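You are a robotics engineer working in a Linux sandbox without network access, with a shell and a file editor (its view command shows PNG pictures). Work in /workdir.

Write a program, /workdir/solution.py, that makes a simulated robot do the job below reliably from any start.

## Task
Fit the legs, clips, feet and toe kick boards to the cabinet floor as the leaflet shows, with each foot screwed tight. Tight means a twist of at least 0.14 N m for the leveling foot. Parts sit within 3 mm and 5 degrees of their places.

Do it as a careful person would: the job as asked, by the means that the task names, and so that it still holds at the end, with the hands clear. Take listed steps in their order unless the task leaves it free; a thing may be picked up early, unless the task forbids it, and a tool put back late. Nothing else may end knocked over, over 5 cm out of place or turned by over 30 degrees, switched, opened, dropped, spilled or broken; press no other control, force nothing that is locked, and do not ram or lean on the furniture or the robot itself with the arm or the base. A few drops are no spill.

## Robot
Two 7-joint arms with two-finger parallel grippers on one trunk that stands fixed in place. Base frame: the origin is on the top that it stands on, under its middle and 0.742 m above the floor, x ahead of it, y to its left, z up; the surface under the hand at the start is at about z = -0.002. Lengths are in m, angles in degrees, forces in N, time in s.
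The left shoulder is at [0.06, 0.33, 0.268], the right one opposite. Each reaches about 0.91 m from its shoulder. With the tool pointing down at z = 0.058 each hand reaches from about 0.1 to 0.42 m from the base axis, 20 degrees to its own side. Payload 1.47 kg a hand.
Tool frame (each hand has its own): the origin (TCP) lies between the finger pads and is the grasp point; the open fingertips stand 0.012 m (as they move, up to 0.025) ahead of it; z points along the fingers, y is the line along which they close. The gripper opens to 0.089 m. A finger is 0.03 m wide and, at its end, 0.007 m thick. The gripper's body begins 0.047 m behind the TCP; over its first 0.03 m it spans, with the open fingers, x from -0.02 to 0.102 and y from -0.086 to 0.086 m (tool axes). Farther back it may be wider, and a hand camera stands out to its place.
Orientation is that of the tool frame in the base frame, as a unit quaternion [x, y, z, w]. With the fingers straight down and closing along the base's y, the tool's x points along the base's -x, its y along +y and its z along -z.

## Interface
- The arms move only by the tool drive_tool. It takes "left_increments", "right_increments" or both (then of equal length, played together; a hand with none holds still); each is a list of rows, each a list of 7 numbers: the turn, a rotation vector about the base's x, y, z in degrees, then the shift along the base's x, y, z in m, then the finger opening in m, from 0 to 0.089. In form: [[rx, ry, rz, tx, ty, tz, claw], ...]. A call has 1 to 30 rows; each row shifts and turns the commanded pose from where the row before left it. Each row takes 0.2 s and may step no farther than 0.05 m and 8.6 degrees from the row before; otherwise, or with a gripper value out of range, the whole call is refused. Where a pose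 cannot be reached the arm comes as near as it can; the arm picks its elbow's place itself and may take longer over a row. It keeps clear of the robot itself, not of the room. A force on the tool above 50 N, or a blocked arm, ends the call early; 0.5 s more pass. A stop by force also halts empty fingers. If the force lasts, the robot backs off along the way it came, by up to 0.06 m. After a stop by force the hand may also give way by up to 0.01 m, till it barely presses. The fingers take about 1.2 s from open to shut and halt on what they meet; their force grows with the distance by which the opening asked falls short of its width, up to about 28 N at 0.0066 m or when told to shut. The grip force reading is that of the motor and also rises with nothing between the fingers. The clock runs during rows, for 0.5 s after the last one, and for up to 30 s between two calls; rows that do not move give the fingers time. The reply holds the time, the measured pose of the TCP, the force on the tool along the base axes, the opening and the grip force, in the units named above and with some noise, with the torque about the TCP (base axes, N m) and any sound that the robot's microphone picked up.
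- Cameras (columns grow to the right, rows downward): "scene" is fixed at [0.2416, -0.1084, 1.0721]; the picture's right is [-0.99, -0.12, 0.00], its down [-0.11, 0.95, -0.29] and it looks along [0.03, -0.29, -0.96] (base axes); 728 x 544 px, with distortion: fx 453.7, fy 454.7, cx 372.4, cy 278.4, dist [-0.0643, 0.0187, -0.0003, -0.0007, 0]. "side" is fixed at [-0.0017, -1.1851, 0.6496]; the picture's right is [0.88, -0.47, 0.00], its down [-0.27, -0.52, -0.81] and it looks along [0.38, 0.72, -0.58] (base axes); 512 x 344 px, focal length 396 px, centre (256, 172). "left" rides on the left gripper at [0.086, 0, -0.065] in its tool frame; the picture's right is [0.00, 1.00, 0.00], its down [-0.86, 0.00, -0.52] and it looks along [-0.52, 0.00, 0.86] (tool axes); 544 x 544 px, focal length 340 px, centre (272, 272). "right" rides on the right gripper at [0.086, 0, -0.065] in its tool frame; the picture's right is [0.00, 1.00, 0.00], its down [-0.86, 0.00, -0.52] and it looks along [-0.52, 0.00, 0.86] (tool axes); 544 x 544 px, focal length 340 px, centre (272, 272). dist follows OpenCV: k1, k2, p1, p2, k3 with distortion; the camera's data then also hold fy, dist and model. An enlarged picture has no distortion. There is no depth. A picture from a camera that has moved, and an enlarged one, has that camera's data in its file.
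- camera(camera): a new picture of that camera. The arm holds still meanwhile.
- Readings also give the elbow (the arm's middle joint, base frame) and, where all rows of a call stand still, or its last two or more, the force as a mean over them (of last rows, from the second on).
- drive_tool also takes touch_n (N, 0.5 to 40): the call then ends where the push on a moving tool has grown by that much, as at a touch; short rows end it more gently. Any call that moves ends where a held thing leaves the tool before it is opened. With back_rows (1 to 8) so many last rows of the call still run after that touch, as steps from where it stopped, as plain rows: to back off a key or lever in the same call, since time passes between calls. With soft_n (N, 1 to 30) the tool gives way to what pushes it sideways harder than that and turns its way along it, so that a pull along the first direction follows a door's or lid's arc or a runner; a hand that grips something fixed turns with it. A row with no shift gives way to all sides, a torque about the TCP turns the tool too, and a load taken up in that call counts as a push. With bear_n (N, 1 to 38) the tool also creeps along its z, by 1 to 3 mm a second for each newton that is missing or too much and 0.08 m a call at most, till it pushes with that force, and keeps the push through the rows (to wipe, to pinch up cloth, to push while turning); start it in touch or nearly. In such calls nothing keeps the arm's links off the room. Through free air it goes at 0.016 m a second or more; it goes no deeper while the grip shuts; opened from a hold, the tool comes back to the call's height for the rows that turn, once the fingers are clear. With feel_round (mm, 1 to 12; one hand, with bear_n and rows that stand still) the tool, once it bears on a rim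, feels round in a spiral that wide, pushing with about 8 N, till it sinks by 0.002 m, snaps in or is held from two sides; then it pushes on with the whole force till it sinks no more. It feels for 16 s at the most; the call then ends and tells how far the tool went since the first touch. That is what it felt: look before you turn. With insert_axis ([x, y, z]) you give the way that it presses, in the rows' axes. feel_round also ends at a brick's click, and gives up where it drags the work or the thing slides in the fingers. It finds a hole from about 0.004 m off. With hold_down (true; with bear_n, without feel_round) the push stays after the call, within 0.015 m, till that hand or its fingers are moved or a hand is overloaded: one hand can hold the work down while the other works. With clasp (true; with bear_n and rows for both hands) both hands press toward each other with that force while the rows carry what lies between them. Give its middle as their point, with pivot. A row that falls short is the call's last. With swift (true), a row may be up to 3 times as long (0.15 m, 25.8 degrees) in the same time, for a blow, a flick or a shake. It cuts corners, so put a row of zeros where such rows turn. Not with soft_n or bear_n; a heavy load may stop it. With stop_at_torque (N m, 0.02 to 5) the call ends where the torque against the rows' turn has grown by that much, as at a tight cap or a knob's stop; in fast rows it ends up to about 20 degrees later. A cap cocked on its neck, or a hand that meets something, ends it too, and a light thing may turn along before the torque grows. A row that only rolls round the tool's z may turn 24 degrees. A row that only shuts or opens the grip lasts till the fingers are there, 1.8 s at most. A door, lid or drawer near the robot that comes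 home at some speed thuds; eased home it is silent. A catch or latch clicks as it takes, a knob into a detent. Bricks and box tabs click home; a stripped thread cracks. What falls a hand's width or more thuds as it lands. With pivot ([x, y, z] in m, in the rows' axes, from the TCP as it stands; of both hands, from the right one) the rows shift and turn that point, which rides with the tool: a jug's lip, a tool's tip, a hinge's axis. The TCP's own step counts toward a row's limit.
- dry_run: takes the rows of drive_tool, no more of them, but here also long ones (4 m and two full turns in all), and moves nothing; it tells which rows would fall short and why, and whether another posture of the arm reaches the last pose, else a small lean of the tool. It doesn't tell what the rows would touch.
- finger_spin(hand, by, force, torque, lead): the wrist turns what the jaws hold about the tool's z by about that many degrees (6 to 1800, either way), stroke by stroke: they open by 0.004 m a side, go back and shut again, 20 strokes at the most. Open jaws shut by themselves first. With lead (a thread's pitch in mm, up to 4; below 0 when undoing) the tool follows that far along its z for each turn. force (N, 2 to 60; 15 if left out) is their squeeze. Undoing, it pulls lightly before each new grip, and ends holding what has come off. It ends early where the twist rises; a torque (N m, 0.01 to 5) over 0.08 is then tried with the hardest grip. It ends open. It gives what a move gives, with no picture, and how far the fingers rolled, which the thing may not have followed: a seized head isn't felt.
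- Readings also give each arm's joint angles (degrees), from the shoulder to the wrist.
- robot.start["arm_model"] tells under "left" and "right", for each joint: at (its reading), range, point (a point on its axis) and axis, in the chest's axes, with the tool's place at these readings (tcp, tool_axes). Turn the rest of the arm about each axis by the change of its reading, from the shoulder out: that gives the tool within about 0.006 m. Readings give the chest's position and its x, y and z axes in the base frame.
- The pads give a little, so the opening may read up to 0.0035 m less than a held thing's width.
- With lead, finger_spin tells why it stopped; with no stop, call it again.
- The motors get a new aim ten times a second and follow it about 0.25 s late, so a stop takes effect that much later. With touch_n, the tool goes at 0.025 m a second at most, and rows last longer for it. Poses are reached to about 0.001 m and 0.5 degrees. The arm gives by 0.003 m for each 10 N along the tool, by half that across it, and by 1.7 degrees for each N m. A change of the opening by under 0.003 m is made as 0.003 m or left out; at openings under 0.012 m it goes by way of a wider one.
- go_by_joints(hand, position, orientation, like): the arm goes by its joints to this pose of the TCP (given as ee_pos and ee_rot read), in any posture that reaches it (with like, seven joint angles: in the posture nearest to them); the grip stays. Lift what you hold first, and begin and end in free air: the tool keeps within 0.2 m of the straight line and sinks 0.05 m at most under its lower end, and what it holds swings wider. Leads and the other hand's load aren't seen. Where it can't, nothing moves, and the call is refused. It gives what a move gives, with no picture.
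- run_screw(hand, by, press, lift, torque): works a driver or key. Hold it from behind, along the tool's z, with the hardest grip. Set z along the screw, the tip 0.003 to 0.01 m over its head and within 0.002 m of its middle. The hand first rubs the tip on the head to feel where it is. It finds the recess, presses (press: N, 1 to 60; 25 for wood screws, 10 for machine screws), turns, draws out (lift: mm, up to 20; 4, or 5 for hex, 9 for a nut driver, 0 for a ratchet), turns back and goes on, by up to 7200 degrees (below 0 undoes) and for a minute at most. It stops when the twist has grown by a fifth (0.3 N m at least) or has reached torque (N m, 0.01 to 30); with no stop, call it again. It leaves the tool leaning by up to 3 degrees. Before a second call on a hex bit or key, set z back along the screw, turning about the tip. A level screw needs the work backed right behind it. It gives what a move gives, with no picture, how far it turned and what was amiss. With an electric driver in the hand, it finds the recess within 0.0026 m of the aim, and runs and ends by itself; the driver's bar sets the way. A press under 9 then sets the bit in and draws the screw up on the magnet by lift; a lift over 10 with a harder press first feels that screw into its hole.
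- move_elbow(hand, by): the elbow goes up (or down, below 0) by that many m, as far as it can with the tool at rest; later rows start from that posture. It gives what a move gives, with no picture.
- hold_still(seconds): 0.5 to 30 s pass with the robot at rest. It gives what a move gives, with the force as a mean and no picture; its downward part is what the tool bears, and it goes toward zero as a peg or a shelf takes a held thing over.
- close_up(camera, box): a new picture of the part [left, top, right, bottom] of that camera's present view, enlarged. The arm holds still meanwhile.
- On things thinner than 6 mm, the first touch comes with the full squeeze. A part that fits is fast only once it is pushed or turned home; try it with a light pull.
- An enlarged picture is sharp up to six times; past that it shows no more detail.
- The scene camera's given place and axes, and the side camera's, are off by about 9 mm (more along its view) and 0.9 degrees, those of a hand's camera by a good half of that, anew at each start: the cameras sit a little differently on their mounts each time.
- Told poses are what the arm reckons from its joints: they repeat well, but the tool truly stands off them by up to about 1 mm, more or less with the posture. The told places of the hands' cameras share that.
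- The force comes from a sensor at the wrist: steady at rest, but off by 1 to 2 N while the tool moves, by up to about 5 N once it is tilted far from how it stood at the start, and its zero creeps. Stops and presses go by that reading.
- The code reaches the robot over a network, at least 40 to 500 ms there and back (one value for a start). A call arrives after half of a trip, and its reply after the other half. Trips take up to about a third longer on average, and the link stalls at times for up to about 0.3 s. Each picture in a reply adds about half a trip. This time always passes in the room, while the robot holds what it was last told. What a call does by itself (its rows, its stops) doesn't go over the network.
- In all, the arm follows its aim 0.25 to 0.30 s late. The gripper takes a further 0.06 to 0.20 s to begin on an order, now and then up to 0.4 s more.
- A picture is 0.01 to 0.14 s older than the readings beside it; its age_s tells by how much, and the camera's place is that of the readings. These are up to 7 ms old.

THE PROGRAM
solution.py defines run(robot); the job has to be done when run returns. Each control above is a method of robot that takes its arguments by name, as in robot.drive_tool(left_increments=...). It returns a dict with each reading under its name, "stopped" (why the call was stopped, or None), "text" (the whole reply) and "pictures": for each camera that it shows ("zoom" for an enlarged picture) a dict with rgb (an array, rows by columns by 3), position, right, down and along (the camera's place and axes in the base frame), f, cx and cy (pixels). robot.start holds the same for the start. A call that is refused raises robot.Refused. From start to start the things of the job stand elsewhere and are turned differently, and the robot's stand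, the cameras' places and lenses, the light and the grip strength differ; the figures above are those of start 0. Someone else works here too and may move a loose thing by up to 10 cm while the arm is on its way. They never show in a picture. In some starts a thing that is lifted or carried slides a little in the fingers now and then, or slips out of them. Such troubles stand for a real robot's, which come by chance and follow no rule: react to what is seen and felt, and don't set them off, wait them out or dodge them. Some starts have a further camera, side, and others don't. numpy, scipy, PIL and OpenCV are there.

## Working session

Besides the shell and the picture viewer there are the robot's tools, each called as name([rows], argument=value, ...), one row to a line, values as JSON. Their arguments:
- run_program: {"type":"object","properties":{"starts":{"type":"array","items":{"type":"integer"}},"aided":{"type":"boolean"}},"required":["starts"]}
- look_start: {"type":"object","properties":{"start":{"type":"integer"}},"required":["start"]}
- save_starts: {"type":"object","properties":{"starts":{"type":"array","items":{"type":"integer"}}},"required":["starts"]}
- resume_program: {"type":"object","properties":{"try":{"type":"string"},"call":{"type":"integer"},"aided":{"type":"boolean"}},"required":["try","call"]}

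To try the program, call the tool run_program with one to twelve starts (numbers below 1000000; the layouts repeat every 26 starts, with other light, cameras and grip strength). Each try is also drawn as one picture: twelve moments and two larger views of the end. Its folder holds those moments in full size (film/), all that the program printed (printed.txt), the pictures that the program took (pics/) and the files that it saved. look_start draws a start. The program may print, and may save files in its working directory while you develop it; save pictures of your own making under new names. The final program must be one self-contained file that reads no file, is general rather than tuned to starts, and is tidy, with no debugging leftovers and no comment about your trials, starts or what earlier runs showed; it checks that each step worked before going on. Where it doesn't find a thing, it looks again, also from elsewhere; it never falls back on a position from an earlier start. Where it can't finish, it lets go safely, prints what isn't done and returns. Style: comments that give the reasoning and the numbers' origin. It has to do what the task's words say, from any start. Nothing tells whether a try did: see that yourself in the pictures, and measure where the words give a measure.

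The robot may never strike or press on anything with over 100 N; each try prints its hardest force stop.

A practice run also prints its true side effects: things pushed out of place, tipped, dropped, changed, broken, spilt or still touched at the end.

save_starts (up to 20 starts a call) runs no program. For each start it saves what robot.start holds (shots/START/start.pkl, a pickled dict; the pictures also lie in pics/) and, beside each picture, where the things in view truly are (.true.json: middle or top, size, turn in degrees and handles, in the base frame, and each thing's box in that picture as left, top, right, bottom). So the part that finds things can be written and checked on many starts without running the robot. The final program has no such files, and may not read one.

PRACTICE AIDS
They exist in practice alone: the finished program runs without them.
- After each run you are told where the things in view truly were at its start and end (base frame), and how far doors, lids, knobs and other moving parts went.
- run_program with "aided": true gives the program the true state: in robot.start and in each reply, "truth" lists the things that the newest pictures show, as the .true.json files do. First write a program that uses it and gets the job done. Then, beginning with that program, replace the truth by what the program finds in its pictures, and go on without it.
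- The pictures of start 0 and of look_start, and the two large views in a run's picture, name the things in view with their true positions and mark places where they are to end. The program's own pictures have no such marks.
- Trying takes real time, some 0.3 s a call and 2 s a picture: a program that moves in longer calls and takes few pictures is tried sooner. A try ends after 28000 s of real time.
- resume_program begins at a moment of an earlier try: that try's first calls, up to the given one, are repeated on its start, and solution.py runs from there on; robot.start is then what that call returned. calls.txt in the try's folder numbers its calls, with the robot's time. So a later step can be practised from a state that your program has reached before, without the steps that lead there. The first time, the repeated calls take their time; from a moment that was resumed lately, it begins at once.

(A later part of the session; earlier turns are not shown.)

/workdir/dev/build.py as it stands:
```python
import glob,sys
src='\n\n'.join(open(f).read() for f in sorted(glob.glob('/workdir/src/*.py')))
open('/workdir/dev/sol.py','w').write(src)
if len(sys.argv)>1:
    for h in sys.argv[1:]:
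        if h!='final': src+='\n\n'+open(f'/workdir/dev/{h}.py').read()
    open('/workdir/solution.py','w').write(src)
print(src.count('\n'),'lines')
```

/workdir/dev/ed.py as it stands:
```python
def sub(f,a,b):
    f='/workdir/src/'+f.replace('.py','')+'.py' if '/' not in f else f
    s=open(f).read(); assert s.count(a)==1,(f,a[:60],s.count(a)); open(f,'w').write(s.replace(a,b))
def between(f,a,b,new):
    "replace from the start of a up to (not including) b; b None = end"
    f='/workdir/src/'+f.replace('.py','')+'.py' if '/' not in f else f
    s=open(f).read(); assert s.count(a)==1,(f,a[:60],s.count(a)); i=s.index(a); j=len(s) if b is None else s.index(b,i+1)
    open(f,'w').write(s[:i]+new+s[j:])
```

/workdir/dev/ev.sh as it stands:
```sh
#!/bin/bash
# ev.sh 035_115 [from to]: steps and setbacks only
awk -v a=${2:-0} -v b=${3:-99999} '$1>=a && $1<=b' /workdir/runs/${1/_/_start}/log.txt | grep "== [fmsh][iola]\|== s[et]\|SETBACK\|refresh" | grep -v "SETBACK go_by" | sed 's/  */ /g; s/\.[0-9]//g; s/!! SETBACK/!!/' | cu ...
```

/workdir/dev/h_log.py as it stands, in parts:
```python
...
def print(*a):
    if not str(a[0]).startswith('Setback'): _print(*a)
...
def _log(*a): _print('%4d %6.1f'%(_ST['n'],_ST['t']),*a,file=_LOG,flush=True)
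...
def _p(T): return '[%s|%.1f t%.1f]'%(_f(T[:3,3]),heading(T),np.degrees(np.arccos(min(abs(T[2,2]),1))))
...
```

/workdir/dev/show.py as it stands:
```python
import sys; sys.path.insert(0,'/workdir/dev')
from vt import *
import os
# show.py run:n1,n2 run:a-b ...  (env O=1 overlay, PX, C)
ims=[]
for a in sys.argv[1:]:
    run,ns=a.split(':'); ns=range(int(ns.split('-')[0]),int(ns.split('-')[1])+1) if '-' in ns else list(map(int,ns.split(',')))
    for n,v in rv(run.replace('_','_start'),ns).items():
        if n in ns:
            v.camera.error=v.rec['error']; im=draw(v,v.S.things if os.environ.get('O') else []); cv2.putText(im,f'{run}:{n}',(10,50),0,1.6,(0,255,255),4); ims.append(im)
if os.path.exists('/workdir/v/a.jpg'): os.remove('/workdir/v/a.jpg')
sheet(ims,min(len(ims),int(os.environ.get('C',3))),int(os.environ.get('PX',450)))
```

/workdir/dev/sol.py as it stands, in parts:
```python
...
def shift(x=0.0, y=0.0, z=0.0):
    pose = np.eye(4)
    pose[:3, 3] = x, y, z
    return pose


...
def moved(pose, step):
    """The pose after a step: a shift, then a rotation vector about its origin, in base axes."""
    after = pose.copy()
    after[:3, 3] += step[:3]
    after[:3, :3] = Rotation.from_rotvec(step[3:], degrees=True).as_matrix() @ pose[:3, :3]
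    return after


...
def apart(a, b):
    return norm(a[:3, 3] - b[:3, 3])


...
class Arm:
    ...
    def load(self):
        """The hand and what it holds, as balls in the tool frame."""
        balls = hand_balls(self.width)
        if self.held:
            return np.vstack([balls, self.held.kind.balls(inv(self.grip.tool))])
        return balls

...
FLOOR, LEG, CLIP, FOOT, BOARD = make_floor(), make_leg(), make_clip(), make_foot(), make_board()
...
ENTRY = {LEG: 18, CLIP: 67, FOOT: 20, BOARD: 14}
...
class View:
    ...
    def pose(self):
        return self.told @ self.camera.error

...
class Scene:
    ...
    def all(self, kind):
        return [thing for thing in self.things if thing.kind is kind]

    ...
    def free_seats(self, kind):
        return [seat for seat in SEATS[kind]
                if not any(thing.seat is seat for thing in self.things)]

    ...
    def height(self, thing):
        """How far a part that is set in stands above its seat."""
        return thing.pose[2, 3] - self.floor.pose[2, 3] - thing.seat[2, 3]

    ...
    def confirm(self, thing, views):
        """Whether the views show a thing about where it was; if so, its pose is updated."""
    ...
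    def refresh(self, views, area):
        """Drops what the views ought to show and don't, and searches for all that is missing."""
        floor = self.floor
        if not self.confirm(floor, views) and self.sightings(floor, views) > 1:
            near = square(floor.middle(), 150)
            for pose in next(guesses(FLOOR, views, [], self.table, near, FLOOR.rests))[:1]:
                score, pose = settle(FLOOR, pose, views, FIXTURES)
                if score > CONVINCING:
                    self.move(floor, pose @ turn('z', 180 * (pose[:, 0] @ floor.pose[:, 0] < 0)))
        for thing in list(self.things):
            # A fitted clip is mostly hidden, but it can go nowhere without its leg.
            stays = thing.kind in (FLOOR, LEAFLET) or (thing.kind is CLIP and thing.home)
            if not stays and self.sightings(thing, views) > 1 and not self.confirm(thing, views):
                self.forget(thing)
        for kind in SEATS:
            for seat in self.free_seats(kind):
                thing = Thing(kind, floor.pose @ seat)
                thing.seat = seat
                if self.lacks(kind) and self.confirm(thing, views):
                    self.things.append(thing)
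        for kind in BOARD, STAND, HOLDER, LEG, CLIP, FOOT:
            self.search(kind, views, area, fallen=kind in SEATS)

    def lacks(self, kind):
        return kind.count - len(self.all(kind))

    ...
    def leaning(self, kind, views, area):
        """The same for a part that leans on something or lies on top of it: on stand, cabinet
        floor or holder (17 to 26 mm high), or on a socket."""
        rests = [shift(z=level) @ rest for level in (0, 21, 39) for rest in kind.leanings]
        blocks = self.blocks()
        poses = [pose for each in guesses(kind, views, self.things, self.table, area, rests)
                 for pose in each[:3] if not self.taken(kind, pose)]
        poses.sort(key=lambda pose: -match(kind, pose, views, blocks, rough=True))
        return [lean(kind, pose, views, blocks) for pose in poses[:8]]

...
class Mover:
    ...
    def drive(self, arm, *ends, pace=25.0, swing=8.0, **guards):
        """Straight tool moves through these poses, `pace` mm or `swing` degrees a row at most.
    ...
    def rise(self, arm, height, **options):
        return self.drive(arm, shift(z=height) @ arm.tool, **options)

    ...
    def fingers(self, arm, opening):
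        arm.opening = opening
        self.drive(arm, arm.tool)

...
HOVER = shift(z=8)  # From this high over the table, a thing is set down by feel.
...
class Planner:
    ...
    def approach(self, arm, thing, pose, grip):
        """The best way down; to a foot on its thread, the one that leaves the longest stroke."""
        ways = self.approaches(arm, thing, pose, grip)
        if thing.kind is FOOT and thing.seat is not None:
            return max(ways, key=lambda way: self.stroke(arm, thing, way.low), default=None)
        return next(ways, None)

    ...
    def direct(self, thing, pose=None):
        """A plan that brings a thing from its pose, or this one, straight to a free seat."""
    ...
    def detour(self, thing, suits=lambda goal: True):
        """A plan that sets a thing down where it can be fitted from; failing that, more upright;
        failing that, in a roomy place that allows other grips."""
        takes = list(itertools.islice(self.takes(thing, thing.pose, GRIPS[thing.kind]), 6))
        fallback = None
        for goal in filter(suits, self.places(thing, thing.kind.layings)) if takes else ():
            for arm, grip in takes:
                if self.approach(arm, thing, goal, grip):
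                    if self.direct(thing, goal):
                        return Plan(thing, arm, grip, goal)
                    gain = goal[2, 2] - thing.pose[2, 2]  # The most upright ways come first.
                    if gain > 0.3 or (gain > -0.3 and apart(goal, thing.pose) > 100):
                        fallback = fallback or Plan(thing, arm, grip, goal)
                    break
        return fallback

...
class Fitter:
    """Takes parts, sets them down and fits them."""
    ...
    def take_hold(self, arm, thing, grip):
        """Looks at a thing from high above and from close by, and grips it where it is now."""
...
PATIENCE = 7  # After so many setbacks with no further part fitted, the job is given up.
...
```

```bash
cd /workdir && cat > /tmp/e.py <<'E'
from ed import *
sub('70_grips','''                if self.approach(arm, thing, goal, grip):
                    if self.direct(thing, goal):''','''                if all(self.approach(arm, thing, pose, grip) for pose in (goal, HOVER @ goal)):
                    if self.direct(thing, goal):''')
sub('45_scene','''                if self.lacks(kind) and self.confirm(thing, views):
                    self.things.append(thing)
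''','''                if self.lacks(kind) and self.confirm(thing, views):
                    self.things.append(thing)
                    if thing.seat is not None and self.height(thing) > ENTRY[kind] - 2:
                        thing.seat = None  # It only lies on the rim.
''')
sub('45_scene','''        floor or holder (17 to 26 mm high), or on a socket."""
        rests = [shift(z=level) @ rest for level in (0, 21, 39) for rest in kind.leanings]
''','''        floor or holder (17 to 26 mm high), on a socket (39) or flat on a fitted leg (106)."""
        rests = [shift(z=level) @ rest for level in (0, 21, 39) for rest in kind.leanings]
        rests.append(shift(z=106) @ rests[0])
''')
E
PYTHONPATH=dev python3 /tmp/e.py
cat > dev/h_bdrop.py <<'E'
# ---- dev hook: forced board drops early in the lift
_DR=dict(rng=None,n=0)
_pk=Fitter.pick
def _pick(s,arm,thing,grip):
    if _DR['rng'] is None: _DR['rng']=np.random.default_rng(int(s.mover.robot.start['pictures']['right']['rgb'].sum()))
    r=_DR['rng']
    if thing.kind is not BOARD or thing.pose[2,2]<.98 or _DR['n']>=_MAXD or _DR.get(len(s.scene.free_seats(BOARD)),0)>=1+(_DR.get('at') is not None and apart(_DR['at'],thing.pose)<15): return _pk(s,arm,thing,grip)
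    k=len(s.scene.free_seats(BOARD)); _DR[k]=_DR.get(k,0)+1; _DR['n']+=1; _DR['at']=thing.pose
    s.take_hold(arm,thing,grip); arm.held=thing; s.mover.rise(arm,r.uniform(85,130),pace=18)
    s.mover.drive(arm,moved(arm.tool,np.r_[thing.pose[:3,1]*r.normal(0,4),thing.pose[:3,0]*r.choice([-1,1])*r.uniform(3,9)]))
    _log('!! SETBACK FORCED DROP board',_p(thing.pose))
    s.mover.robot.drive_tool(**{arm.name+'_increments':[[0,0,0,0,0,0,.04]]*3})
    s.mover.fingers(arm,0)
Fitter.pick=_pick
_MAXD=3; PATIENCE=7
E
python3 dev/build.py h_log h_bdrop
```

```text
2393 lines
```

run_program(starts=[308,309,310,311,312,313,314,315,316,317])

```text
start 308: the program ran to its end; ended at 1905 s after 747 calls; force stops 0; side effects: none; picture: runs/050_start308/film.png
truly, at the start (base frame, m): cabinet floor middle [0.274, -0.116, 0.01], turned -165.0 degrees; cabinet leg middle [0.254, 0.224, 0.033], turned -99.0 degrees; toe kick clip middle [0.113, -0.468, -0.002], turned -147.0 degrees; cabinet leg middle [0.454, 0.018, 0.033], turned -40.0 degrees; toe kick clip middle [0.353, -0.49, -0.002], turned 43.0 degrees; cabinet leg middle [0.322, 0.21, 0.033], turned 116.0 degrees; toe kick clip middle [0.371, -0.591, -0.002], turned -67.0 degrees; cabinet leg middle [0.072, -0.083, 0.033], turned 82.0 degrees; toe kick clip middle [0.26, -0.498, -0.002], turned 22.0 degrees; toe kick board middle [0.321, 0.088, 0.041], turned -173.0 degrees; toe kick board middle [0.368, -0.291, 0.041], turned 0.0 degrees; leveling foot middle [0.184, -0.405, 0.008], turned 168.0 degrees; leveling foot middle [0.286, -0.585, 0.008], turned 24.0 degrees; leveling foot middle [0.476, -0.492, 0.008], turned -34.0 degrees; leveling foot middle [0.476, -0.372, 0.013],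 turned -80.0 degrees; leaflet middle [0.583, 0.098, 0.123], turned 95.0 degrees
truly, at the end (base frame, m): cabinet floor middle [0.276, -0.116, 0.01], turned -165.0 degrees; cabinet leg middle [0.176, -0.088, 0.054], turned -77.0 degrees; toe kick clip middle [0.379, -0.153, 0.037], turned 14.0 degrees; cabinet leg middle [0.377, -0.143, 0.054], turned -166.0 degrees; toe kick clip middle [0.174, -0.078, 0.037], turned -167.0 degrees; cabinet leg middle [0.35, -0.043, 0.054], turned 103.0 degrees; toe kick clip middle [0.348, -0.032, 0.037], turned -167.0 degrees; cabinet leg middle [0.203, -0.189, 0.054], turned -166.0 degrees; toe kick clip middle [0.205, -0.199, 0.037], turned 14.0 degrees; toe kick board middle [0.317, 0.052, 0.007], turned -172.0 degrees; toe kick board middle [0.3, -0.206, 0.054], turned 15.0 degrees; leveling foot middle [0.377, -0.143, 0.093], turned -94.0 degrees; leveling foot middle [0.35, -0.043, 0.093], turned 123.0 degrees; leveling foot middle [0.176, -0.088, 0.094], turned -131.0 degrees; leveling foot middle [0.203, -0.189, 0.093], turned -113.0 degrees; short brown tile middle [0.181, 0.525, -0.004], turned -88.0 degrees
Not fitted: board (1 of them).

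start 309: the program ran to its end; ended at 1462 s after 789 calls; force stops 0; side effects: none; picture: runs/050_start309/film.png
truly, at the start (base frame, m): cabinet floor middle [0.302, -0.267, 0.018], turned -97.0 degrees; cabinet leg middle [0.139, -0.055, 0.041], turned 38.0 degrees; toe kick clip middle [0.052, -0.677, 0.006], turned 59.0 degrees; cabinet leg middle [0.128, -0.152, 0.041], turned -114.0 degrees; toe kick clip middle [0.147, -0.617, 0.006], turned 75.0 degrees; cabinet leg middle [0.255, 0.011, 0.041], turned 178.0 degrees; toe kick clip middle [0.346, -0.714, 0.006], turned -7.0 degrees; cabinet leg middle [0.34, -0.005, 0.041], turned 41.0 degrees; toe kick clip middle [0.246, -0.63, 0.006], turned 59.0 degrees; toe kick board middle [0.313, -0.082, 0.049], turned 166.0 degrees; toe kick board middle [0.217, -0.464, 0.049], turned -6.0 degrees; leveling foot middle [0.101, -0.53, 0.021], turned -97.0 degrees; leveling foot middle [0.017, -0.584, 0.016], turned 110.0 degrees; leveling foot middle [0.361, -0.624, 0.02], turned 174.0 degrees; leveling foot middle [0.278, -0.73, 0.016], turned 95.0 degrees; leaflet middle [0.567, -0.089, 0.131], turned 84.0 degrees
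truly, at the end (base frame, m): cabinet floor middle [0.311, -0.265, 0.018], turned -97.0 degrees; cabinet leg middle [0.373, -0.181, 0.062], turned 82.0 degrees; toe kick clip middle [0.383, -0.183, 0.045], turned 82.0 degrees; cabinet leg middle [0.352, -0.36, 0.062], turned -9.0 degrees; toe kick clip middle [0.362, -0.362, 0.045], turned 81.0 degrees; cabinet leg middle [0.249, -0.348, 0.062], turned 83.0 degrees; toe kick clip middle [0.238, -0.347, 0.045], turned -97.0 degrees; cabinet leg middle [0.27, -0.17, 0.062], turned 84.0 degrees; toe kick clip middle [0.259, -0.168, 0.045], turned -97.0 degrees; toe kick board middle [0.403, -0.277, 0.062], turned 83.0 degrees; toe kick board middle [0.218, -0.255, 0.062], turned -97.0 degrees; leveling foot middle [0.27, -0.17, 0.101], turned -164.0 degrees; leveling foot middle [0.249, -0.348, 0.101], turned 100.0 degrees; leveling foot middle [0.373, -0.181, 0.101], turned -156.0 degrees; leveling foot middle [0.352, -0.36, 0.101], turned 172.0 degrees; foot holder middle [0.262, -0.558, 0.012], turned -96.0 degrees
All parts are fitted.

start 310: the program ran to its end; ended at 1737 s after 864 calls; force stops 0; side effects: none; picture: runs/050_start310/film.png
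truly, at the start (base frame, m): cabinet floor middle [0.282, -0.418, 0.012], turned 94.0 degrees; cabinet leg middle [0.214, -0.074, 0.035], turned -141.0 degrees; toe kick clip middle [-0.013, -0.788, -0.001], turned 152.0 degrees; cabinet leg middle [0.351, 0.007, 0.035], turned 68.0 degrees; toe kick clip middle [0.258, -0.788, -0.001], turned -22.0 degrees; cabinet leg middle [0.146, -0.114, 0.035], turned -166.0 degrees; toe kick clip middle [0.084, -0.664, -0.001], turned 3.0 degrees; cabinet leg middle [0.318, -0.091, 0.035], turned 169.0 degrees; toe kick clip middle [0.344, -0.879, -0.001], turned 60.0 degrees; toe kick board middle [0.281, -0.215, 0.042], turned 170.0 degrees; toe kick board middle [0.272, -0.596, 0.042], turned -6.0 degrees; leveling foot middle [0.226, -0.7, 0.015], turned -103.0 degrees; leveling foot middle [0.221, -0.87, 0.01], turned -57.0 degrees; leveling foot middle [-0.001, -0.604, 0.01], turned 2.0 degrees; leveling foot middle [0.315, -0.669, 0.007], turned -153.0 degrees; foot holder middle [0.261, -0.702, 0.005], turned -96.0 degrees
truly, at the end (base frame, m): cabinet floor middle [0.287, -0.43, 0.012], turned 94.0 degrees; cabinet leg middle [0.332, -0.336, 0.056], turned -85.0 degrees; toe kick clip middle [0.342, -0.335, 0.038], turned 95.0 degrees; cabinet leg middle [0.228, -0.344, 0.056], turned 92.0 degrees; toe kick clip middle [0.231, -0.525, 0.038], turned -86.0 degrees; cabinet leg middle [0.345, -0.516, 0.056], turned -175.0 degrees; toe kick clip middle [0.356, -0.515, 0.038], turned 95.0 degrees; cabinet leg middle [0.242, -0.524, 0.056], turned -176.0 degrees; toe kick clip middle [0.218, -0.344, 0.039], turned -88.0 degrees; toe kick board middle [0.38, -0.421, 0.055], turned 95.0 degrees; toe kick board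 middle [0.283, -0.598, 0.01], turned 0.0 degrees; leveling foot middle [0.242, -0.524, 0.095], turned -176.0 degrees; leveling foot middle [0.332, -0.336, 0.095], turned 122.0 degrees; leveling foot middle [0.345, -0.515, 0.095], turned 3.0 degrees; leveling foot middle [0.228, -0.344, 0.095], turned -37.0 degrees; foot holder middle [0.261, -0.703, 0.005], turned -96.0 degrees
Not fitted: board (1 of them).

start 311: the program ran to its end; ended at 1623 s after 780 calls; force stops 0; side effects: none; picture: runs/050_start311/film.png
truly, at the start (base frame, m): cabinet floor middle [0.301, -0.181, 0.019], turned -101.0 degrees; cabinet leg middle [0.093, -0.064, 0.042], turned 132.0 degrees; toe kick clip middle [0.064, -0.603, 0.007], turned 89.0 degrees; cabinet leg middle [0.087, 0.17, 0.042], turned -65.0 degrees; toe kick clip middle [0.015, -0.475, 0.007], turned -169.0 degrees; cabinet leg middle [0.339, 0.128, 0.042], turned 32.0 degrees; toe kick clip middle [0.159, -0.633, 0.007], turned -9.0 degrees; cabinet leg middle [0.422, -0.009, 0.042], turned 129.0 degrees; toe kick clip middle [0.357, -0.643, 0.007], turned 30.0 degrees; toe kick board middle [0.284, 0.241, 0.045], turned -3.0 degrees; toe kick board middle [0.247, -0.428, 0.045], turned -5.0 degrees; leveling foot middle [0.27, -0.597, 0.017], turned 132.0 degrees; leveling foot middle [0.035, -0.132, 0.017], turned 19.0 degrees; leveling foot middle [0.292, -0.509, 0.022], turned -92.0 degrees; leveling foot middle [0.364, -0.512, 0.022], turned -92.0 degrees; leaflet middle [0.561, -0.003, 0.132], turned 85.0 degrees
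truly, at the end (base frame, m): cabinet floor middle [0.301, -0.18, 0.019], turned -101.0 degrees; cabinet leg middle [0.233, -0.259, 0.063], turned -101.0 degrees; toe kick clip middle [0.379, -0.103, 0.046], turned 77.0 degrees; cabinet leg middle [0.266, -0.082, 0.063], turned -10.0 degrees; toe kick clip middle [0.223, -0.257, 0.046], turned -101.0 degrees; cabinet leg middle [0.335, -0.278, 0.063], turned 78.0 degrees; toe kick clip middle [0.346, -0.28, 0.046], turned 78.0 degrees; cabinet leg middle [0.368, -0.101, 0.063], turned 77.0 degrees; toe kick clip middle [0.255, -0.08, 0.046], turned -100.0 degrees; toe kick board middle [0.393, -0.198, 0.063], turned 80.0 degrees; toe kick board middle [0.208, -0.163, 0.063], turned -100.0 degrees; leveling foot middle [0.266, -0.082, 0.102], turned -65.0 degrees; leveling foot middle [0.335, -0.278, 0.102], turned 150.0 degrees; leveling foot middle [0.368, -0.101, 0.102], turned 25.0 degrees; leveling foot middle [0.233, -0.259, 0.102], turned -65.0 degrees
All parts are fitted.

start 312: the program ran to its end; ended at 1495 s after 760 calls; force stops 0; side effects: none; picture: runs/050_start312/film.png
truly, at the start (base frame, m): cabinet floor middle [0.32, -0.337, 0.015], turned -90.0 degrees; cabinet leg middle [0.086, -0.201, 0.038], turned 29.0 degrees; toe kick clip middle [0.363, -0.825, 0.003], turned -104.0 degrees; cabinet leg middle [0.314, -0.07, 0.038], turned -90.0 degrees; toe kick clip middle [0.144, -0.527, 0.003], turned 143.0 degrees; cabinet leg middle [0.297, 0.017, 0.038], turned 16.0 degrees; toe kick clip middle [0.259, -0.791, 0.003], turned -30.0 degrees; cabinet leg middle [0.156, -0.091, 0.038], turned 37.0 degrees; toe kick clip middle [0.454, -0.785, 0.003], turned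 -35.0 degrees; toe kick board middle [0.328, -0.154, 0.046], turned -176.0 degrees; toe kick board middle [0.339, -0.53, 0.046], turned 3.0 degrees; leveling foot middle [0.197, -0.609, 0.017], turned -153.0 degrees; leveling foot middle [0.104, -0.663, 0.013], turned 11.0 degrees; leveling foot middle [0.233, -0.709, 0.013], turned -85.0 degrees; leveling foot middle [0.366, -0.72, 0.013], turned -25.0 degrees; leaflet middle [0.588, -0.132, 0.128], turned 91.0 degrees
truly, at the end (base frame, m): cabinet floor middle [0.329, -0.335, 0.015], turned -89.0 degrees; cabinet leg middle [0.276, -0.245, 0.059], turned -91.0 degrees; toe kick clip middle [0.266, -0.245, 0.042], turned -90.0 degrees; cabinet leg middle [0.383, -0.424, 0.059], turned -89.0 degrees; toe kick clip middle [0.268, -0.425, 0.042], turned -91.0 degrees; cabinet leg middle [0.38, -0.244, 0.059], turned 91.0 degrees; toe kick clip middle [0.391, -0.244, 0.042], turned 91.0 degrees; cabinet leg middle [0.278, -0.425, 0.059], turned -1.0 degrees; toe kick clip middle [0.393, -0.424, 0.042], turned 91.0 degrees; toe kick board middle [0.425, -0.333, 0.059], turned 91.0 degrees; toe kick board middle [0.235, -0.336, 0.059], turned -89.0 degrees; leveling foot middle [0.276, -0.245, 0.098], turned 96.0 degrees; leveling foot middle [0.383, -0.424, 0.098], turned -174.0 degrees; leveling foot middle [0.38, -0.244, 0.098], turned -90.0 degrees; leveling foot middle [0.278, -0.425, 0.098], turned 152.0 degrees
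All parts are fitted.

start 313: the program ran to its end; ended at 1461 s after 761 calls; force stops 0; side effects: none; picture: runs/050_start313/film.png
truly, at the start (base frame, m): cabinet floor middle [0.274, -0.309, 0.011], turned -3.0 degrees; cabinet leg middle [0.302, 0.004, 0.034], turned -173.0 degrees; toe kick clip middle [0.263, -0.684, -0.001], turned 4.0 degrees; cabinet leg middle [0.102, 0.011, 0.034], turned -59.0 degrees; toe kick clip middle [0.493, -0.67, -0.001], turned -75.0 degrees; cabinet leg middle [0.054, -0.211, 0.034], turned 177.0 degrees; toe kick clip middle [0.198, -0.651, -0.001], turned 11.0 degrees; cabinet leg middle [0.465, -0.252, 0.034], turned 105.0 degrees; toe kick clip middle [0.189, -0.767, -0.001], turned -50.0 degrees; toe kick board middle [0.272, -0.137, 0.042], turned -172.0 degrees; toe kick board middle [0.373, -0.493, 0.042], turned 14.0 degrees; leveling foot middle [0.505, -0.607, 0.007], turned -108.0 degrees; leveling foot middle [0.195, -0.501, 0.009], turned 165.0 degrees; leveling foot middle [0.355, -0.658, 0.009], turned 85.0 degrees; leveling foot middle [0.451, -0.744, 0.009], turned 77.0 degrees; leaflet middle [0.583, -0.062, 0.125], turned 96.0 degrees
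truly, at the end (base frame, m): cabinet floor middle [0.307, -0.317, 0.011], turned -4.0 degrees; cabinet leg middle [0.213, -0.363, 0.055], turned -5.0 degrees; toe kick clip middle [0.221, -0.248, 0.038], turned 175.0 degrees; toe kick clip middle [0.213, -0.373, 0.038], turned -5.0 degrees; cabinet leg middle [0.393, -0.375, 0.055], turned -95.0 degrees; toe kick clip middle [0.401, -0.261, 0.038], turned 174.0 degrees; cabinet leg middle [0.4, -0.272, 0.055], turned 174.0 degrees; toe kick clip middle [0.392, -0.386, 0.038], turned -5.0 degrees; toe kick board middle [0.3, -0.41, 0.055], turned -4.0 degrees; toe kick board middle [0.385, -0.498, 0.028], turned 16.0 degrees; leveling foot middle [0.22, -0.259, 0.095], turned 167.0 degrees; leveling foot middle [0.393, -0.375, 0.095], turned 66.0 degrees; leveling foot middle [0.213, -0.363, 0.095], turned 29.0 degrees; leveling foot middle [0.4, -0.272, 0.095], turned 66.0 degrees
Not fitted: board (1 of them).

start 314: the program ran to its end; ended at 1945 s after 893 calls; force stops 0; side effects: none; picture: runs/050_start314/film.png
truly, at the start (base frame, m): cabinet floor middle [0.369, -0.144, 0.015], turned -88.0 degrees; cabinet leg middle [0.155, 0.224, 0.038], turned -50.0 degrees; toe kick clip middle [0.357, -0.544, 0.003], turned -15.0 degrees; cabinet leg middle [0.087, 0.058, 0.038], turned 39.0 degrees; toe kick clip middle [0.195, -0.341, 0.003], turned 5.0 degrees; cabinet leg middle [0.351, 0.222, 0.038], turned -164.0 degrees; toe kick clip middle [0.449, -0.585, 0.003], turned 111.0 degrees; cabinet leg middle [0.438, 0.213, 0.038], turned 113.0 degrees; toe kick clip middle [0.5, -0.494, 0.003], turned 11.0 degrees; toe kick board middle [0.333, 0.09, 0.046], turned 170.0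 degrees; toe kick board middle [0.371, -0.312, 0.046], turned 5.0 degrees; leveling foot middle [0.214, -0.55, 0.013], turned -36.0 degrees; leveling foot middle [0.187, -0.109, 0.013], turned -137.0 degrees; leveling foot middle [0.412, -0.367, 0.018], turned 5.0 degrees; leveling foot middle [0.494, -0.41, 0.018], turned -84.0 degrees; leaflet middle [0.584, 0.102, 0.128], turned 95.0 degrees
truly, at the end (base frame, m): cabinet floor middle [0.37, -0.144, 0.015], turned -88.0 degrees; cabinet leg middle [0.315, -0.055, 0.059], turned -90.0 degrees; toe kick clip middle [0.43, -0.053, 0.042], turned 90.0 degrees; cabinet leg middle [0.32, -0.235, 0.059], turned 91.0 degrees; toe kick clip middle [0.305, -0.055, 0.042], turned -90.0 degrees; cabinet leg middle [0.419, -0.053, 0.059], turned -90.0 degrees; toe kick clip middle [0.435, -0.232, 0.042], turned 91.0 degrees; cabinet leg middle [0.425, -0.233, 0.059], turned 2.0 degrees; toe kick clip middle [0.31, -0.235, 0.042], turned -88.0 degrees; toe kick board middle [0.465, -0.142, 0.067], turned 92.0 degrees; toe kick board middle [0.389, -0.301, 0.014], turned 2.0 degrees; leveling foot middle [0.419, -0.053, 0.099], turned 143.0 degrees; leveling foot middle [0.425, -0.233, 0.099], turned 82.0 degrees; leveling foot middle [0.315, -0.055, 0.099], turned 69.0 degrees; leveling foot middle [0.32, -0.235, 0.099], turned -90.0 degrees; short brown tile middle [0.176, 0.524, 0.001], turned -88.0 degrees
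Not fitted: board (2 of them).

start 315: the program ran to its end; ended at 1968 s after 894 calls; force stops 0; side effects: none; picture: runs/050_start315/film.png
truly, at the start (base frame, m): cabinet floor middle [0.359, -0.209, 0.015], turned -91.0 degrees; cabinet leg middle [0.18, -0.141, 0.038], turned -175.0 degrees; toe kick clip middle [0.192, -0.62, 0.003], turned 82.0 degrees; cabinet leg middle [0.093, -0.131, 0.038], turned -32.0 degrees; toe kick clip middle [0.171, -0.301, 0.003], turned 94.0 degrees; cabinet leg middle [0.314, 0.187, 0.038], turned 39.0 degrees; toe kick clip middle [0.301, -0.672, 0.003], turned 111.0 degrees; cabinet leg middle [0.086, 0.098, 0.038], turned 170.0 degrees; toe kick clip middle [0.275, -0.596, 0.003], turned -99.0 degrees; toe kick board middle [0.314, 0.017, 0.046], turned -165.0 degrees; toe kick board middle [0.359, -0.404, 0.046], turned -2.0 degrees; leveling foot middle [0.076, -0.458, 0.013], turned -165.0 degrees; leveling foot middle [0.47, -0.598, 0.013], turned -12.0 degrees; leveling foot middle [0.189, -0.479, 0.013], turned 92.0 degrees; leveling foot middle [0.473, -0.496, 0.018], turned -83.0 degrees; leaflet middle [0.589, 0.001, 0.128], turned 93.0 degrees
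truly, at the end (base frame, m): cabinet floor middle [0.359, -0.209, 0.015], turned -91.0 degrees; cabinet leg middle [0.413, -0.119, 0.059], turned -92.0 degrees; toe kick clip middle [0.42, -0.3, 0.042], turned 88.0 degrees; cabinet leg middle [0.309, -0.118, 0.059], turned -1.0 degrees; toe kick clip middle [0.423, -0.12, 0.042], turned -92.0 degrees; cabinet leg middle [0.41, -0.3, 0.059], turned 88.0 degrees; toe kick clip middle [0.298, -0.118, 0.042], turned -91.0 degrees; cabinet leg middle [0.306, -0.298, 0.059], turned 177.0 degrees; toe kick clip middle [0.295, -0.297, 0.042], turned -93.0 degrees; toe kick board middle [0.297, 0.026, 0.011], turned 166.0 degrees; toe kick board middle [0.453, -0.211, 0.059], turned 89.0 degrees; leveling foot middle [0.41, -0.3, 0.098], turned -155.0 degrees; leveling foot middle [0.413, -0.119, 0.098], turned 162.0 degrees; leveling foot middle [0.308, -0.118, 0.098], turned -167.0 degrees; leveling foot middle [0.306, -0.298, 0.098], turned 103.0 degrees
Not fitted: board (1 of them).

start 316: the program ran to its end; ended at 1699 s after 831 calls; force stops 0; side effects: none; picture: runs/050_start316/film.png
truly, at the start (base frame, m): cabinet floor middle [0.311, -0.362, 0.018], turned -93.0 degrees; cabinet leg middle [0.397, -0.117, 0.041], turned 71.0 degrees; toe kick clip middle [0.148, -0.754, 0.006], turned 5.0 degrees; cabinet leg middle [0.265, -0.087, 0.041], turned -167.0 degrees; toe kick clip middle [0.318, -0.787, 0.006], turned 88.0 degrees; cabinet leg middle [0.384, -0.054, 0.041], turned -4.0 degrees; toe kick clip middle [0.232, -0.784, 0.006], turned -58.0 degrees; cabinet leg middle [0.438, -0.204, 0.041], turned 159.0 degrees; toe kick clip middle [0.389, -0.849, 0.006],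 turned -3.0 degrees; toe kick board middle [0.164, -0.058, 0.044], turned 72.0 degrees; toe kick board middle [0.312, -0.547, 0.049], turned -15.0 degrees; leveling foot middle [0.036, -0.434, 0.016], turned 124.0 degrees; leveling foot middle [0.081, -0.603, 0.016], turned 93.0 degrees; leveling foot middle [0.323, -0.69, 0.013], turned 29.0 degrees; leveling foot middle [0.068, -0.747, 0.016], turned -57.0 degrees; leaflet middle [0.578, -0.186, 0.131], turned 87.0 degrees
truly, at the end (base frame, m): cabinet floor middle [0.326, -0.362, 0.018], turned -93.0 degrees; cabinet leg middle [0.27, -0.448, 0.063], turned 87.0 degrees; toe kick clip middle [0.26, -0.448, 0.045], turned -93.0 degrees; cabinet leg middle [0.374, -0.455, 0.062], turned -93.0 degrees; toe kick clip middle [0.268, -0.269, 0.045], turned -95.0 degrees; cabinet leg middle [0.279, -0.27, 0.062], turned -5.0 degrees; toe kick clip middle [0.385, -0.455, 0.045], turned 87.0 degrees; cabinet leg middle [0.383, -0.275, 0.062], turned 178.0 degrees; toe kick clip middle [0.393, -0.276, 0.045], turned 87.0 degrees; toe kick board middle [0.421, -0.365, 0.069], turned 88.0 degrees; toe kick board middle [0.346, -0.538, 0.021], turned 0.0 degrees; leveling foot middle [0.383, -0.275, 0.101], turned 58.0 degrees; leveling foot middle [0.27, -0.446, 0.102], turned -95.0 degrees; leveling foot middle [0.279, -0.27, 0.101], turned 48.0 degrees; leveling foot middle [0.374, -0.455, 0.101], turned -60.0 degrees; foot holder middle [0.304, -0.648, 0.012], turned -96.0 degrees
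Not fitted: board (2 of them).

start 317: the program ran to its end; ended at 1599 s after 731 calls; force stops 0; side effects: none; picture: runs/050_start317/film.png
truly, at the start (base frame, m): cabinet floor middle [0.349, -0.359, 0.011], turned -85.0 degrees; cabinet leg middle [0.415, -0.079, 0.034], turned -78.0 degrees; toe kick clip middle [0.194, -0.788, -0.001], turned -110.0 degrees; cabinet leg middle [0.216, 0.037, 0.034], turned 48.0 degrees; toe kick clip middle [0.086, -0.717, -0.001], turned -174.0 degrees; cabinet leg middle [0.139, -0.219, 0.034], turned 20.0 degrees; toe kick clip middle [0.13, -0.498, -0.001], turned -178.0 degrees; cabinet leg middle [0.359, -0.042, 0.034], turned 42.0 degrees; toe kick clip middle [0.448, -0.788, -0.001], turned 26.0 degrees; toe kick board middle [0.194, -0.066, 0.037], turned 1.0 degrees; toe kick board middle [0.341, -0.55, 0.042], turned 11.0 degrees; leveling foot middle [0.277, -0.741, 0.009], turned 106.0 degrees; leveling foot middle [0.343, -0.736, 0.009], turned -84.0 degrees; leveling foot middle [0.397, -0.659, 0.014], turned -89.0 degrees; leveling foot middle [0.469, -0.658, 0.014], turned -89.0 degrees; leaflet middle [0.584, -0.136, 0.124], turned 92.0 degrees
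truly, at the end (base frame, m): cabinet floor middle [0.349, -0.359, 0.011], turned -84.0 degrees; cabinet leg middle [0.392, -0.264, 0.055], turned -86.0 degrees; toe kick clip middle [0.296, -0.455, 0.038], turned -85.0 degrees; cabinet leg middle [0.41, -0.443, 0.055], turned 95.0 degrees; toe kick clip middle [0.403, -0.263, 0.038], turned 94.0 degrees; cabinet leg middle [0.289, -0.274, 0.055], turned -175.0 degrees; toe kick clip middle [0.42, -0.443, 0.038], turned 95.0 degrees; cabinet leg middle [0.306, -0.453, 0.055], turned 95.0 degrees; toe kick clip middle [0.279, -0.275, 0.038], turned -85.0 degrees; toe kick board middle [0.442, -0.35, 0.055], turned 96.0 degrees; toe kick board middle [0.256, -0.367, 0.055], turned -84.0 degrees; leveling foot middle [0.41, -0.443, 0.094], turned -88.0 degrees; leveling foot middle [0.392, -0.264, 0.094], turned -40.0 degrees; leveling foot middle [0.306, -0.453, 0.094], turned -77.0 degrees; leveling foot middle [0.289, -0.274, 0.094], turned 108.0 degrees
All parts are fitted.
```

```bash
cd /workdir; for s in 308 309 310 311 312 313 314 315 316 317; do echo "=== $s"; n=$(grep -m1 "FORCED DROP board" runs/050_start$s/log.txt | awk '{print $1}'); W=125 bash dev/ev.sh 050_$s $n | grep -v "slipped out\|gone new$\|set_in\|set_down" | sed 's/refresh [0-9]* views; //' | head -17; done
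```

```text
=== 308
562 !! FORCED DROP board [319 100 104|-173 t5]
577 gone board stand[320 95 -8|6 t0] new board[310 96 13|-172 t89]
577 == fit_part right board[368 -297 -3|-0 t0] g0 [0 -101 18|0 t0]
601 gone new board[371 -297 -4|0 t0]
601 == fit_part right board[371 -297 -4|0 t0] g0 [0 -101 18|0 t0]
621 !! no board can be found and reached
633 gone new board[311 97 12|-172 t87]
633 !! no board can be found and reached
645 gone new board[311 97 12|-172 t87]
645 !! no board can be found and reached
708 gone new board[311 96 14|-172 t87]
708 !! no board can be found and reached
720 gone new board[311 98 12|-172 t88]
720 !! no board can be found and reached
732 gone new board[311 97 13|-172 t87]
732 !! no board can be found and reached
744 gone new board[311 97 13|-172 t87]
=== 309
585 !! FORCED DROP board [214 -483 116|-6 t5]
600 gone board stand[215 -471 -1|174 t0] new board[165 -483 38|2 t77] board stand[213 -475 -1|174 t0]
600 == hand_over right board[165 -483 38|2 t77] g130 
638 == fit_part right board[314 -74 4|165 t0] g0 [0 -101 18|0 t0]
662 == fit_part right board[330 95 -1|0 t0] g2 [0 101 18|180 t0]
672 !! FORCED DROP board [331 88 114|0 t4]
687 gone new board[331 81 5|6 t89]
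687 == hand_over right board[331 81 5|6 t89] g72 
725 == fit_part right board[330 95 -1|0 t0] g2 [0 101 18|180 t0]
738 !! FORCED DROP board [329 76 98|-0 t6]
753 gone new board[334 81 -0|1 t0]
753 == fit_part right board[334 81 -0|1 t0] g2 [0 101 18|180 t0]
=== 310
571 !! FORCED DROP board [269 -606 102|-5 t5]
586 gone new board[271 -601 -3|-6 t0]
586 == fit_part right board[281 -206 -2|170 t0] g0 [0 -101 18|0 t0]
608 == fit_part right board[271 -601 -3|-6 t0] g3 [0 101 18|180 t0]
618 !! FORCED DROP board [269 -610 91|-6 t5]
633 gone board stand[269 -601 -7|173 t0] new board[282 -642 15|0 t87]
633 !! no board can be found and reached
645 gone new board[282 -642 14|0 t86]
645 !! no board can be found and reached
657 gone new board[282 -642 15|0 t86]
657 !! no board can be found and reached
725 gone new board[282 -642 16|0 t87]
725 !! no board can be found and reached
793 gone new board[282 -642 16|0 t88] board stand[270 -663 -7|0 t0]
793 !! no board can be found and reached
861 gone board stand[270 -663 -7|0 t0] new board[282 -642 16|0 t88] board stand[270 -663 -7|0 t0]
861 !! no board can be found and reached
=== 311
558 !! FORCED DROP board [245 -440 117|-5 t7]
573 gone foot holder[256 -507 -0|87 t0] new board[279 -472 30|-1 t89]
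573 == fit_part left board[282 233 -0|-2 t0] g0 [0 -101 18|0 t0]
598 == hand_over right board[279 -472 30|-1 t89] g72 
636 == fit_part right board[320 191 -0|0 t0] g0 [0 101 18|180 t0]
662 gone new board[320 190 0|-0 t0]
662 == fit_part right board[320 190 0|-0 t0] g0 [0 101 18|180 t0]
672 !! FORCED DROP board [321 189 93|-0 t6]
688 gone new board[317 188 6|-1 t89]
688 == hand_over left board[317 188 6|-1 t89] g72 
723 == fit_part right board[320 191 -0|0 t0] g0 [0 101 18|180 t0]
745 gone new board[321 192 -0|0 t0]
745 == fit_part right board[321 192 -0|0 t0] g0 [0 101 18|180 t0]
=== 312
526 !! FORCED DROP board [337 -523 105|3 t8]
541 gone board stand[338 -538 -4|3 t0] new board[356 -529 16|2 t82]
541 == fit_part right board[327 -147 0|-176 t0] g0 [0 -101 18|0 t0]
564 == hand_over right board[356 -529 16|2 t82] g73 
597 == fit_part right board[220 15 -4|0 t0] g2 [0 101 18|180 t0]
610 !! FORCED DROP board [220 28 101|-0 t4]
625 gone new board[226 17 1|-1 t89]
625 == hand_over right board[226 17 1|-1 t89] g72 
659 == fit_part right board[230 15 -4|0 t0] g2 [0 101 18|180 t0]
672 !! FORCED DROP board [229 15 104|0 t3]
687 gone new board[223 6 1|5 t89]
687 == hand_over right board[223 6 1|5 t89] g72 
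721 == fit_part right board[230 15 -4|0 t0] g2 [0 101 18|180 t0]
757 gone new board stand[338 -537 -4|2 t0]
=== 313
597 !! FORCED DROP board [373 -492 99|14 t4]
612 gone board stand[374 -499 -7|14 t0] foot holder[399 -574 -7|93 t0] new board[388 -485 15|11 t83] board s
612 == fit_part right board[270 -129 -2|-171 t0] g0 [0 101 18|180 t0]
633 == fit_part right board[388 -485 15|11 t83] g88 [0 -101 18|0 t0]
639 !! the hand met something on its way down
652 == fit_part right board[386 -481 15|11 t83] g88 [0 -101 18|0 t0]
659 !! the hand met something on its way down
672 == fit_part right board[383 -477 15|13 t83] g89 [0 -101 18|0 t0]
678 !! the hand met something on its way down
691 == fit_part right board[386 -470 15|10 t83] g89 [0 -101 18|0 t0]
698 !! the hand met something on its way down
711 == fit_part right board[380 -460 15|12 t83] g90 [0 -101 18|0 t0]
717 !! the hand met something on its way down
732 == fit_part right board[373 -456 11|16 t79] g90 [0 -101 18|0 t0]
739 !! the hand met something on its way down
752 == fit_part right board[372 -455 11|16 t79] g91 [0 -101 18|0 t0]
758 !! the hand met something on its way down
=== 314
649 !! FORCED DROP board [370 -326 90|5 t3]
664 gone board stand[370 -318 -4|5 t0] new board[388 -341 14|1 t72]
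664 == slide right board[388 -341 14|1 t72] g-1 [362 -356 14|1 t72]
670 !! a board is not where it was
684 == slide left board[388 -341 14|1 t72] g-1 [362 -356 14|1 t72]
699 == fit_part right board[360 -355 14|1 t72] g105 [0 -101 18|0 t0]
713 !! the fingers shut to 0 mm on a board
728 gone board[360 -355 14|1 t72] new board[394 -349 18|5 t87] board stand[381 -376 -4|8 t0]
728 == fit_part right board[332 97 0|170 t0] g0 [0 -101 18|0 t0]
750 == finish right board[470 -140 26|91 t0] g0 [0 -101 18|0 t0]
755 !! a board is not where it was
769 == finish right board[470 -140 19|91 t0] g0 [0 -101 18|0 t0]
774 !! a board is not where it was
788 gone board stand[380 -376 -4|9 t0] new
788 == finish left board[470 -140 19|91 t0] g0 [0 -101 18|0 t0]
805 !! no board can be found and reached
819 gone new board[395 -360 2|-178 t66]
=== 315
768 !! FORCED DROP board [309 32 130|-165 t4]
774 !! the right arm has no clear way
780 gone board stand[312 23 -4|15 t0] new board[310 12 18|-166 t85]
780 == slide right board[310 12 18|-166 t85] g-1 [271 157 18|-166 t85]
793 == fit_part right board[359 -411 1|-1 t0] g0 [0 -101 18|0 t0]
814 == fit_part right board[268 155 18|-166 t85] g102 [0 101 18|180 t0]
818 !! a board is not where it was
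831 gone board[268 155 18|-166 t85] new board[309 70 17|166 t88]
831 !! no board can be found and reached
843 gone new board[309 70 17|166 t88]
843 !! no board can be found and reached
855 gone new board[309 71 16|166 t88]
855 !! no board can be found and reached
867 gone new board[309 70 16|166 t88]
867 !! no board can be found and reached
879 gone new board[308 70 17|166 t88]
879 !! no board can be found and reached
=== 316
546 !! FORCED DROP board [309 -557 90|-15 t5]
561 gone board stand[310 -553 -0|165 t0] new board[344 -580 24|0 t85]
561 == fit_part right board[170 -59 -0|71 t0] g0 [0 -101 18|0 t0]
583 == finish right board[427 -366 29|87 t0] g0 [0 -101 18|0 t0]
597 == finish right board[428 -366 28|87 t0] g0 [0 -101 18|0 t0]
611 == finish right board[428 -366 28|88 t0] g1 [0 -101 18|0 t0]
623 !! no board can be found and reached
635 gone new board[347 -583 19|-0 t65]
635 !! no board can be found and reached
703 gone new board[347 -580 27|-0 t88] board stand[307 -559 -0|171 t0]
703 !! no board can be found and reached
771 gone board stand[307 -559 -0|171 t0] new board[347 -580 27|-0 t88]
771 == slide right board[347 -580 27|-0 t88] g-1 [260 -604 27|-0 t88]
782 == hand_over right board[260 -604 27|-0 t88] g138 
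787 !! a board is not where it was
800 gone board[260 -604 27|-0 t88] new board[354 -502 4|-3 t73]
800 == hand_over right board[354 -502 4|-3 t73] g77 
=== 317
537 !! FORCED DROP board [341 -552 120|11 t4]
552 gone board stand[341 -557 -8|11 t0] new board[373 -545 20|2 t78]
552 == fit_part right board[193 -73 -8|0 t0] g0 [0 -101 18|0 t0]
572 == hand_over right board[373 -545 20|2 t78] g72 
605 == fit_part right board[220 14 -8|0 t0] g0 [0 101 18|180 t0]
631 gone new board[220 13 -8|-0 t0]
631 == fit_part right board[220 13 -8|-0 t0] g0 [0 101 18|180 t0]
641 !! FORCED DROP board [221 -0 115|-0 t6]
656 gone new board[223 -4 -1|-3 t89]
656 == hand_over right board[223 -4 -1|-3 t89] g72 
693 == fit_part right board[220 14 -8|0 t0] g0 [0 101 18|180 t0]
728 gone new board stand[341 -556 -8|11 t0]
```

```bash
cd /workdir && python3 - <<'E'
import pickle
for s,n in ((308,633),(310,633),(313,612),(314,664),(315,780),(316,561)):
    V=pickle.load(open(f'runs/050_start{s}/views.pkl','rb')); print(s,[v['n'] for v in V if n-12<v['n']<=n])
E
O=1 PX=480 C=3 python3 dev/show.py 050_308:630,630 050_310:630,630 050_313:609,609 050_314:661,661 050_315:780,780 050_316:558,558
```

```text
308 [624, 627, 630, 633]
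310 [624, 627, 630, 633]
313 [603, 606, 609, 612]
314 [655, 658, 661, 664]
315 [774, 777, 780]
316 [552, 555, 558, 561]
```

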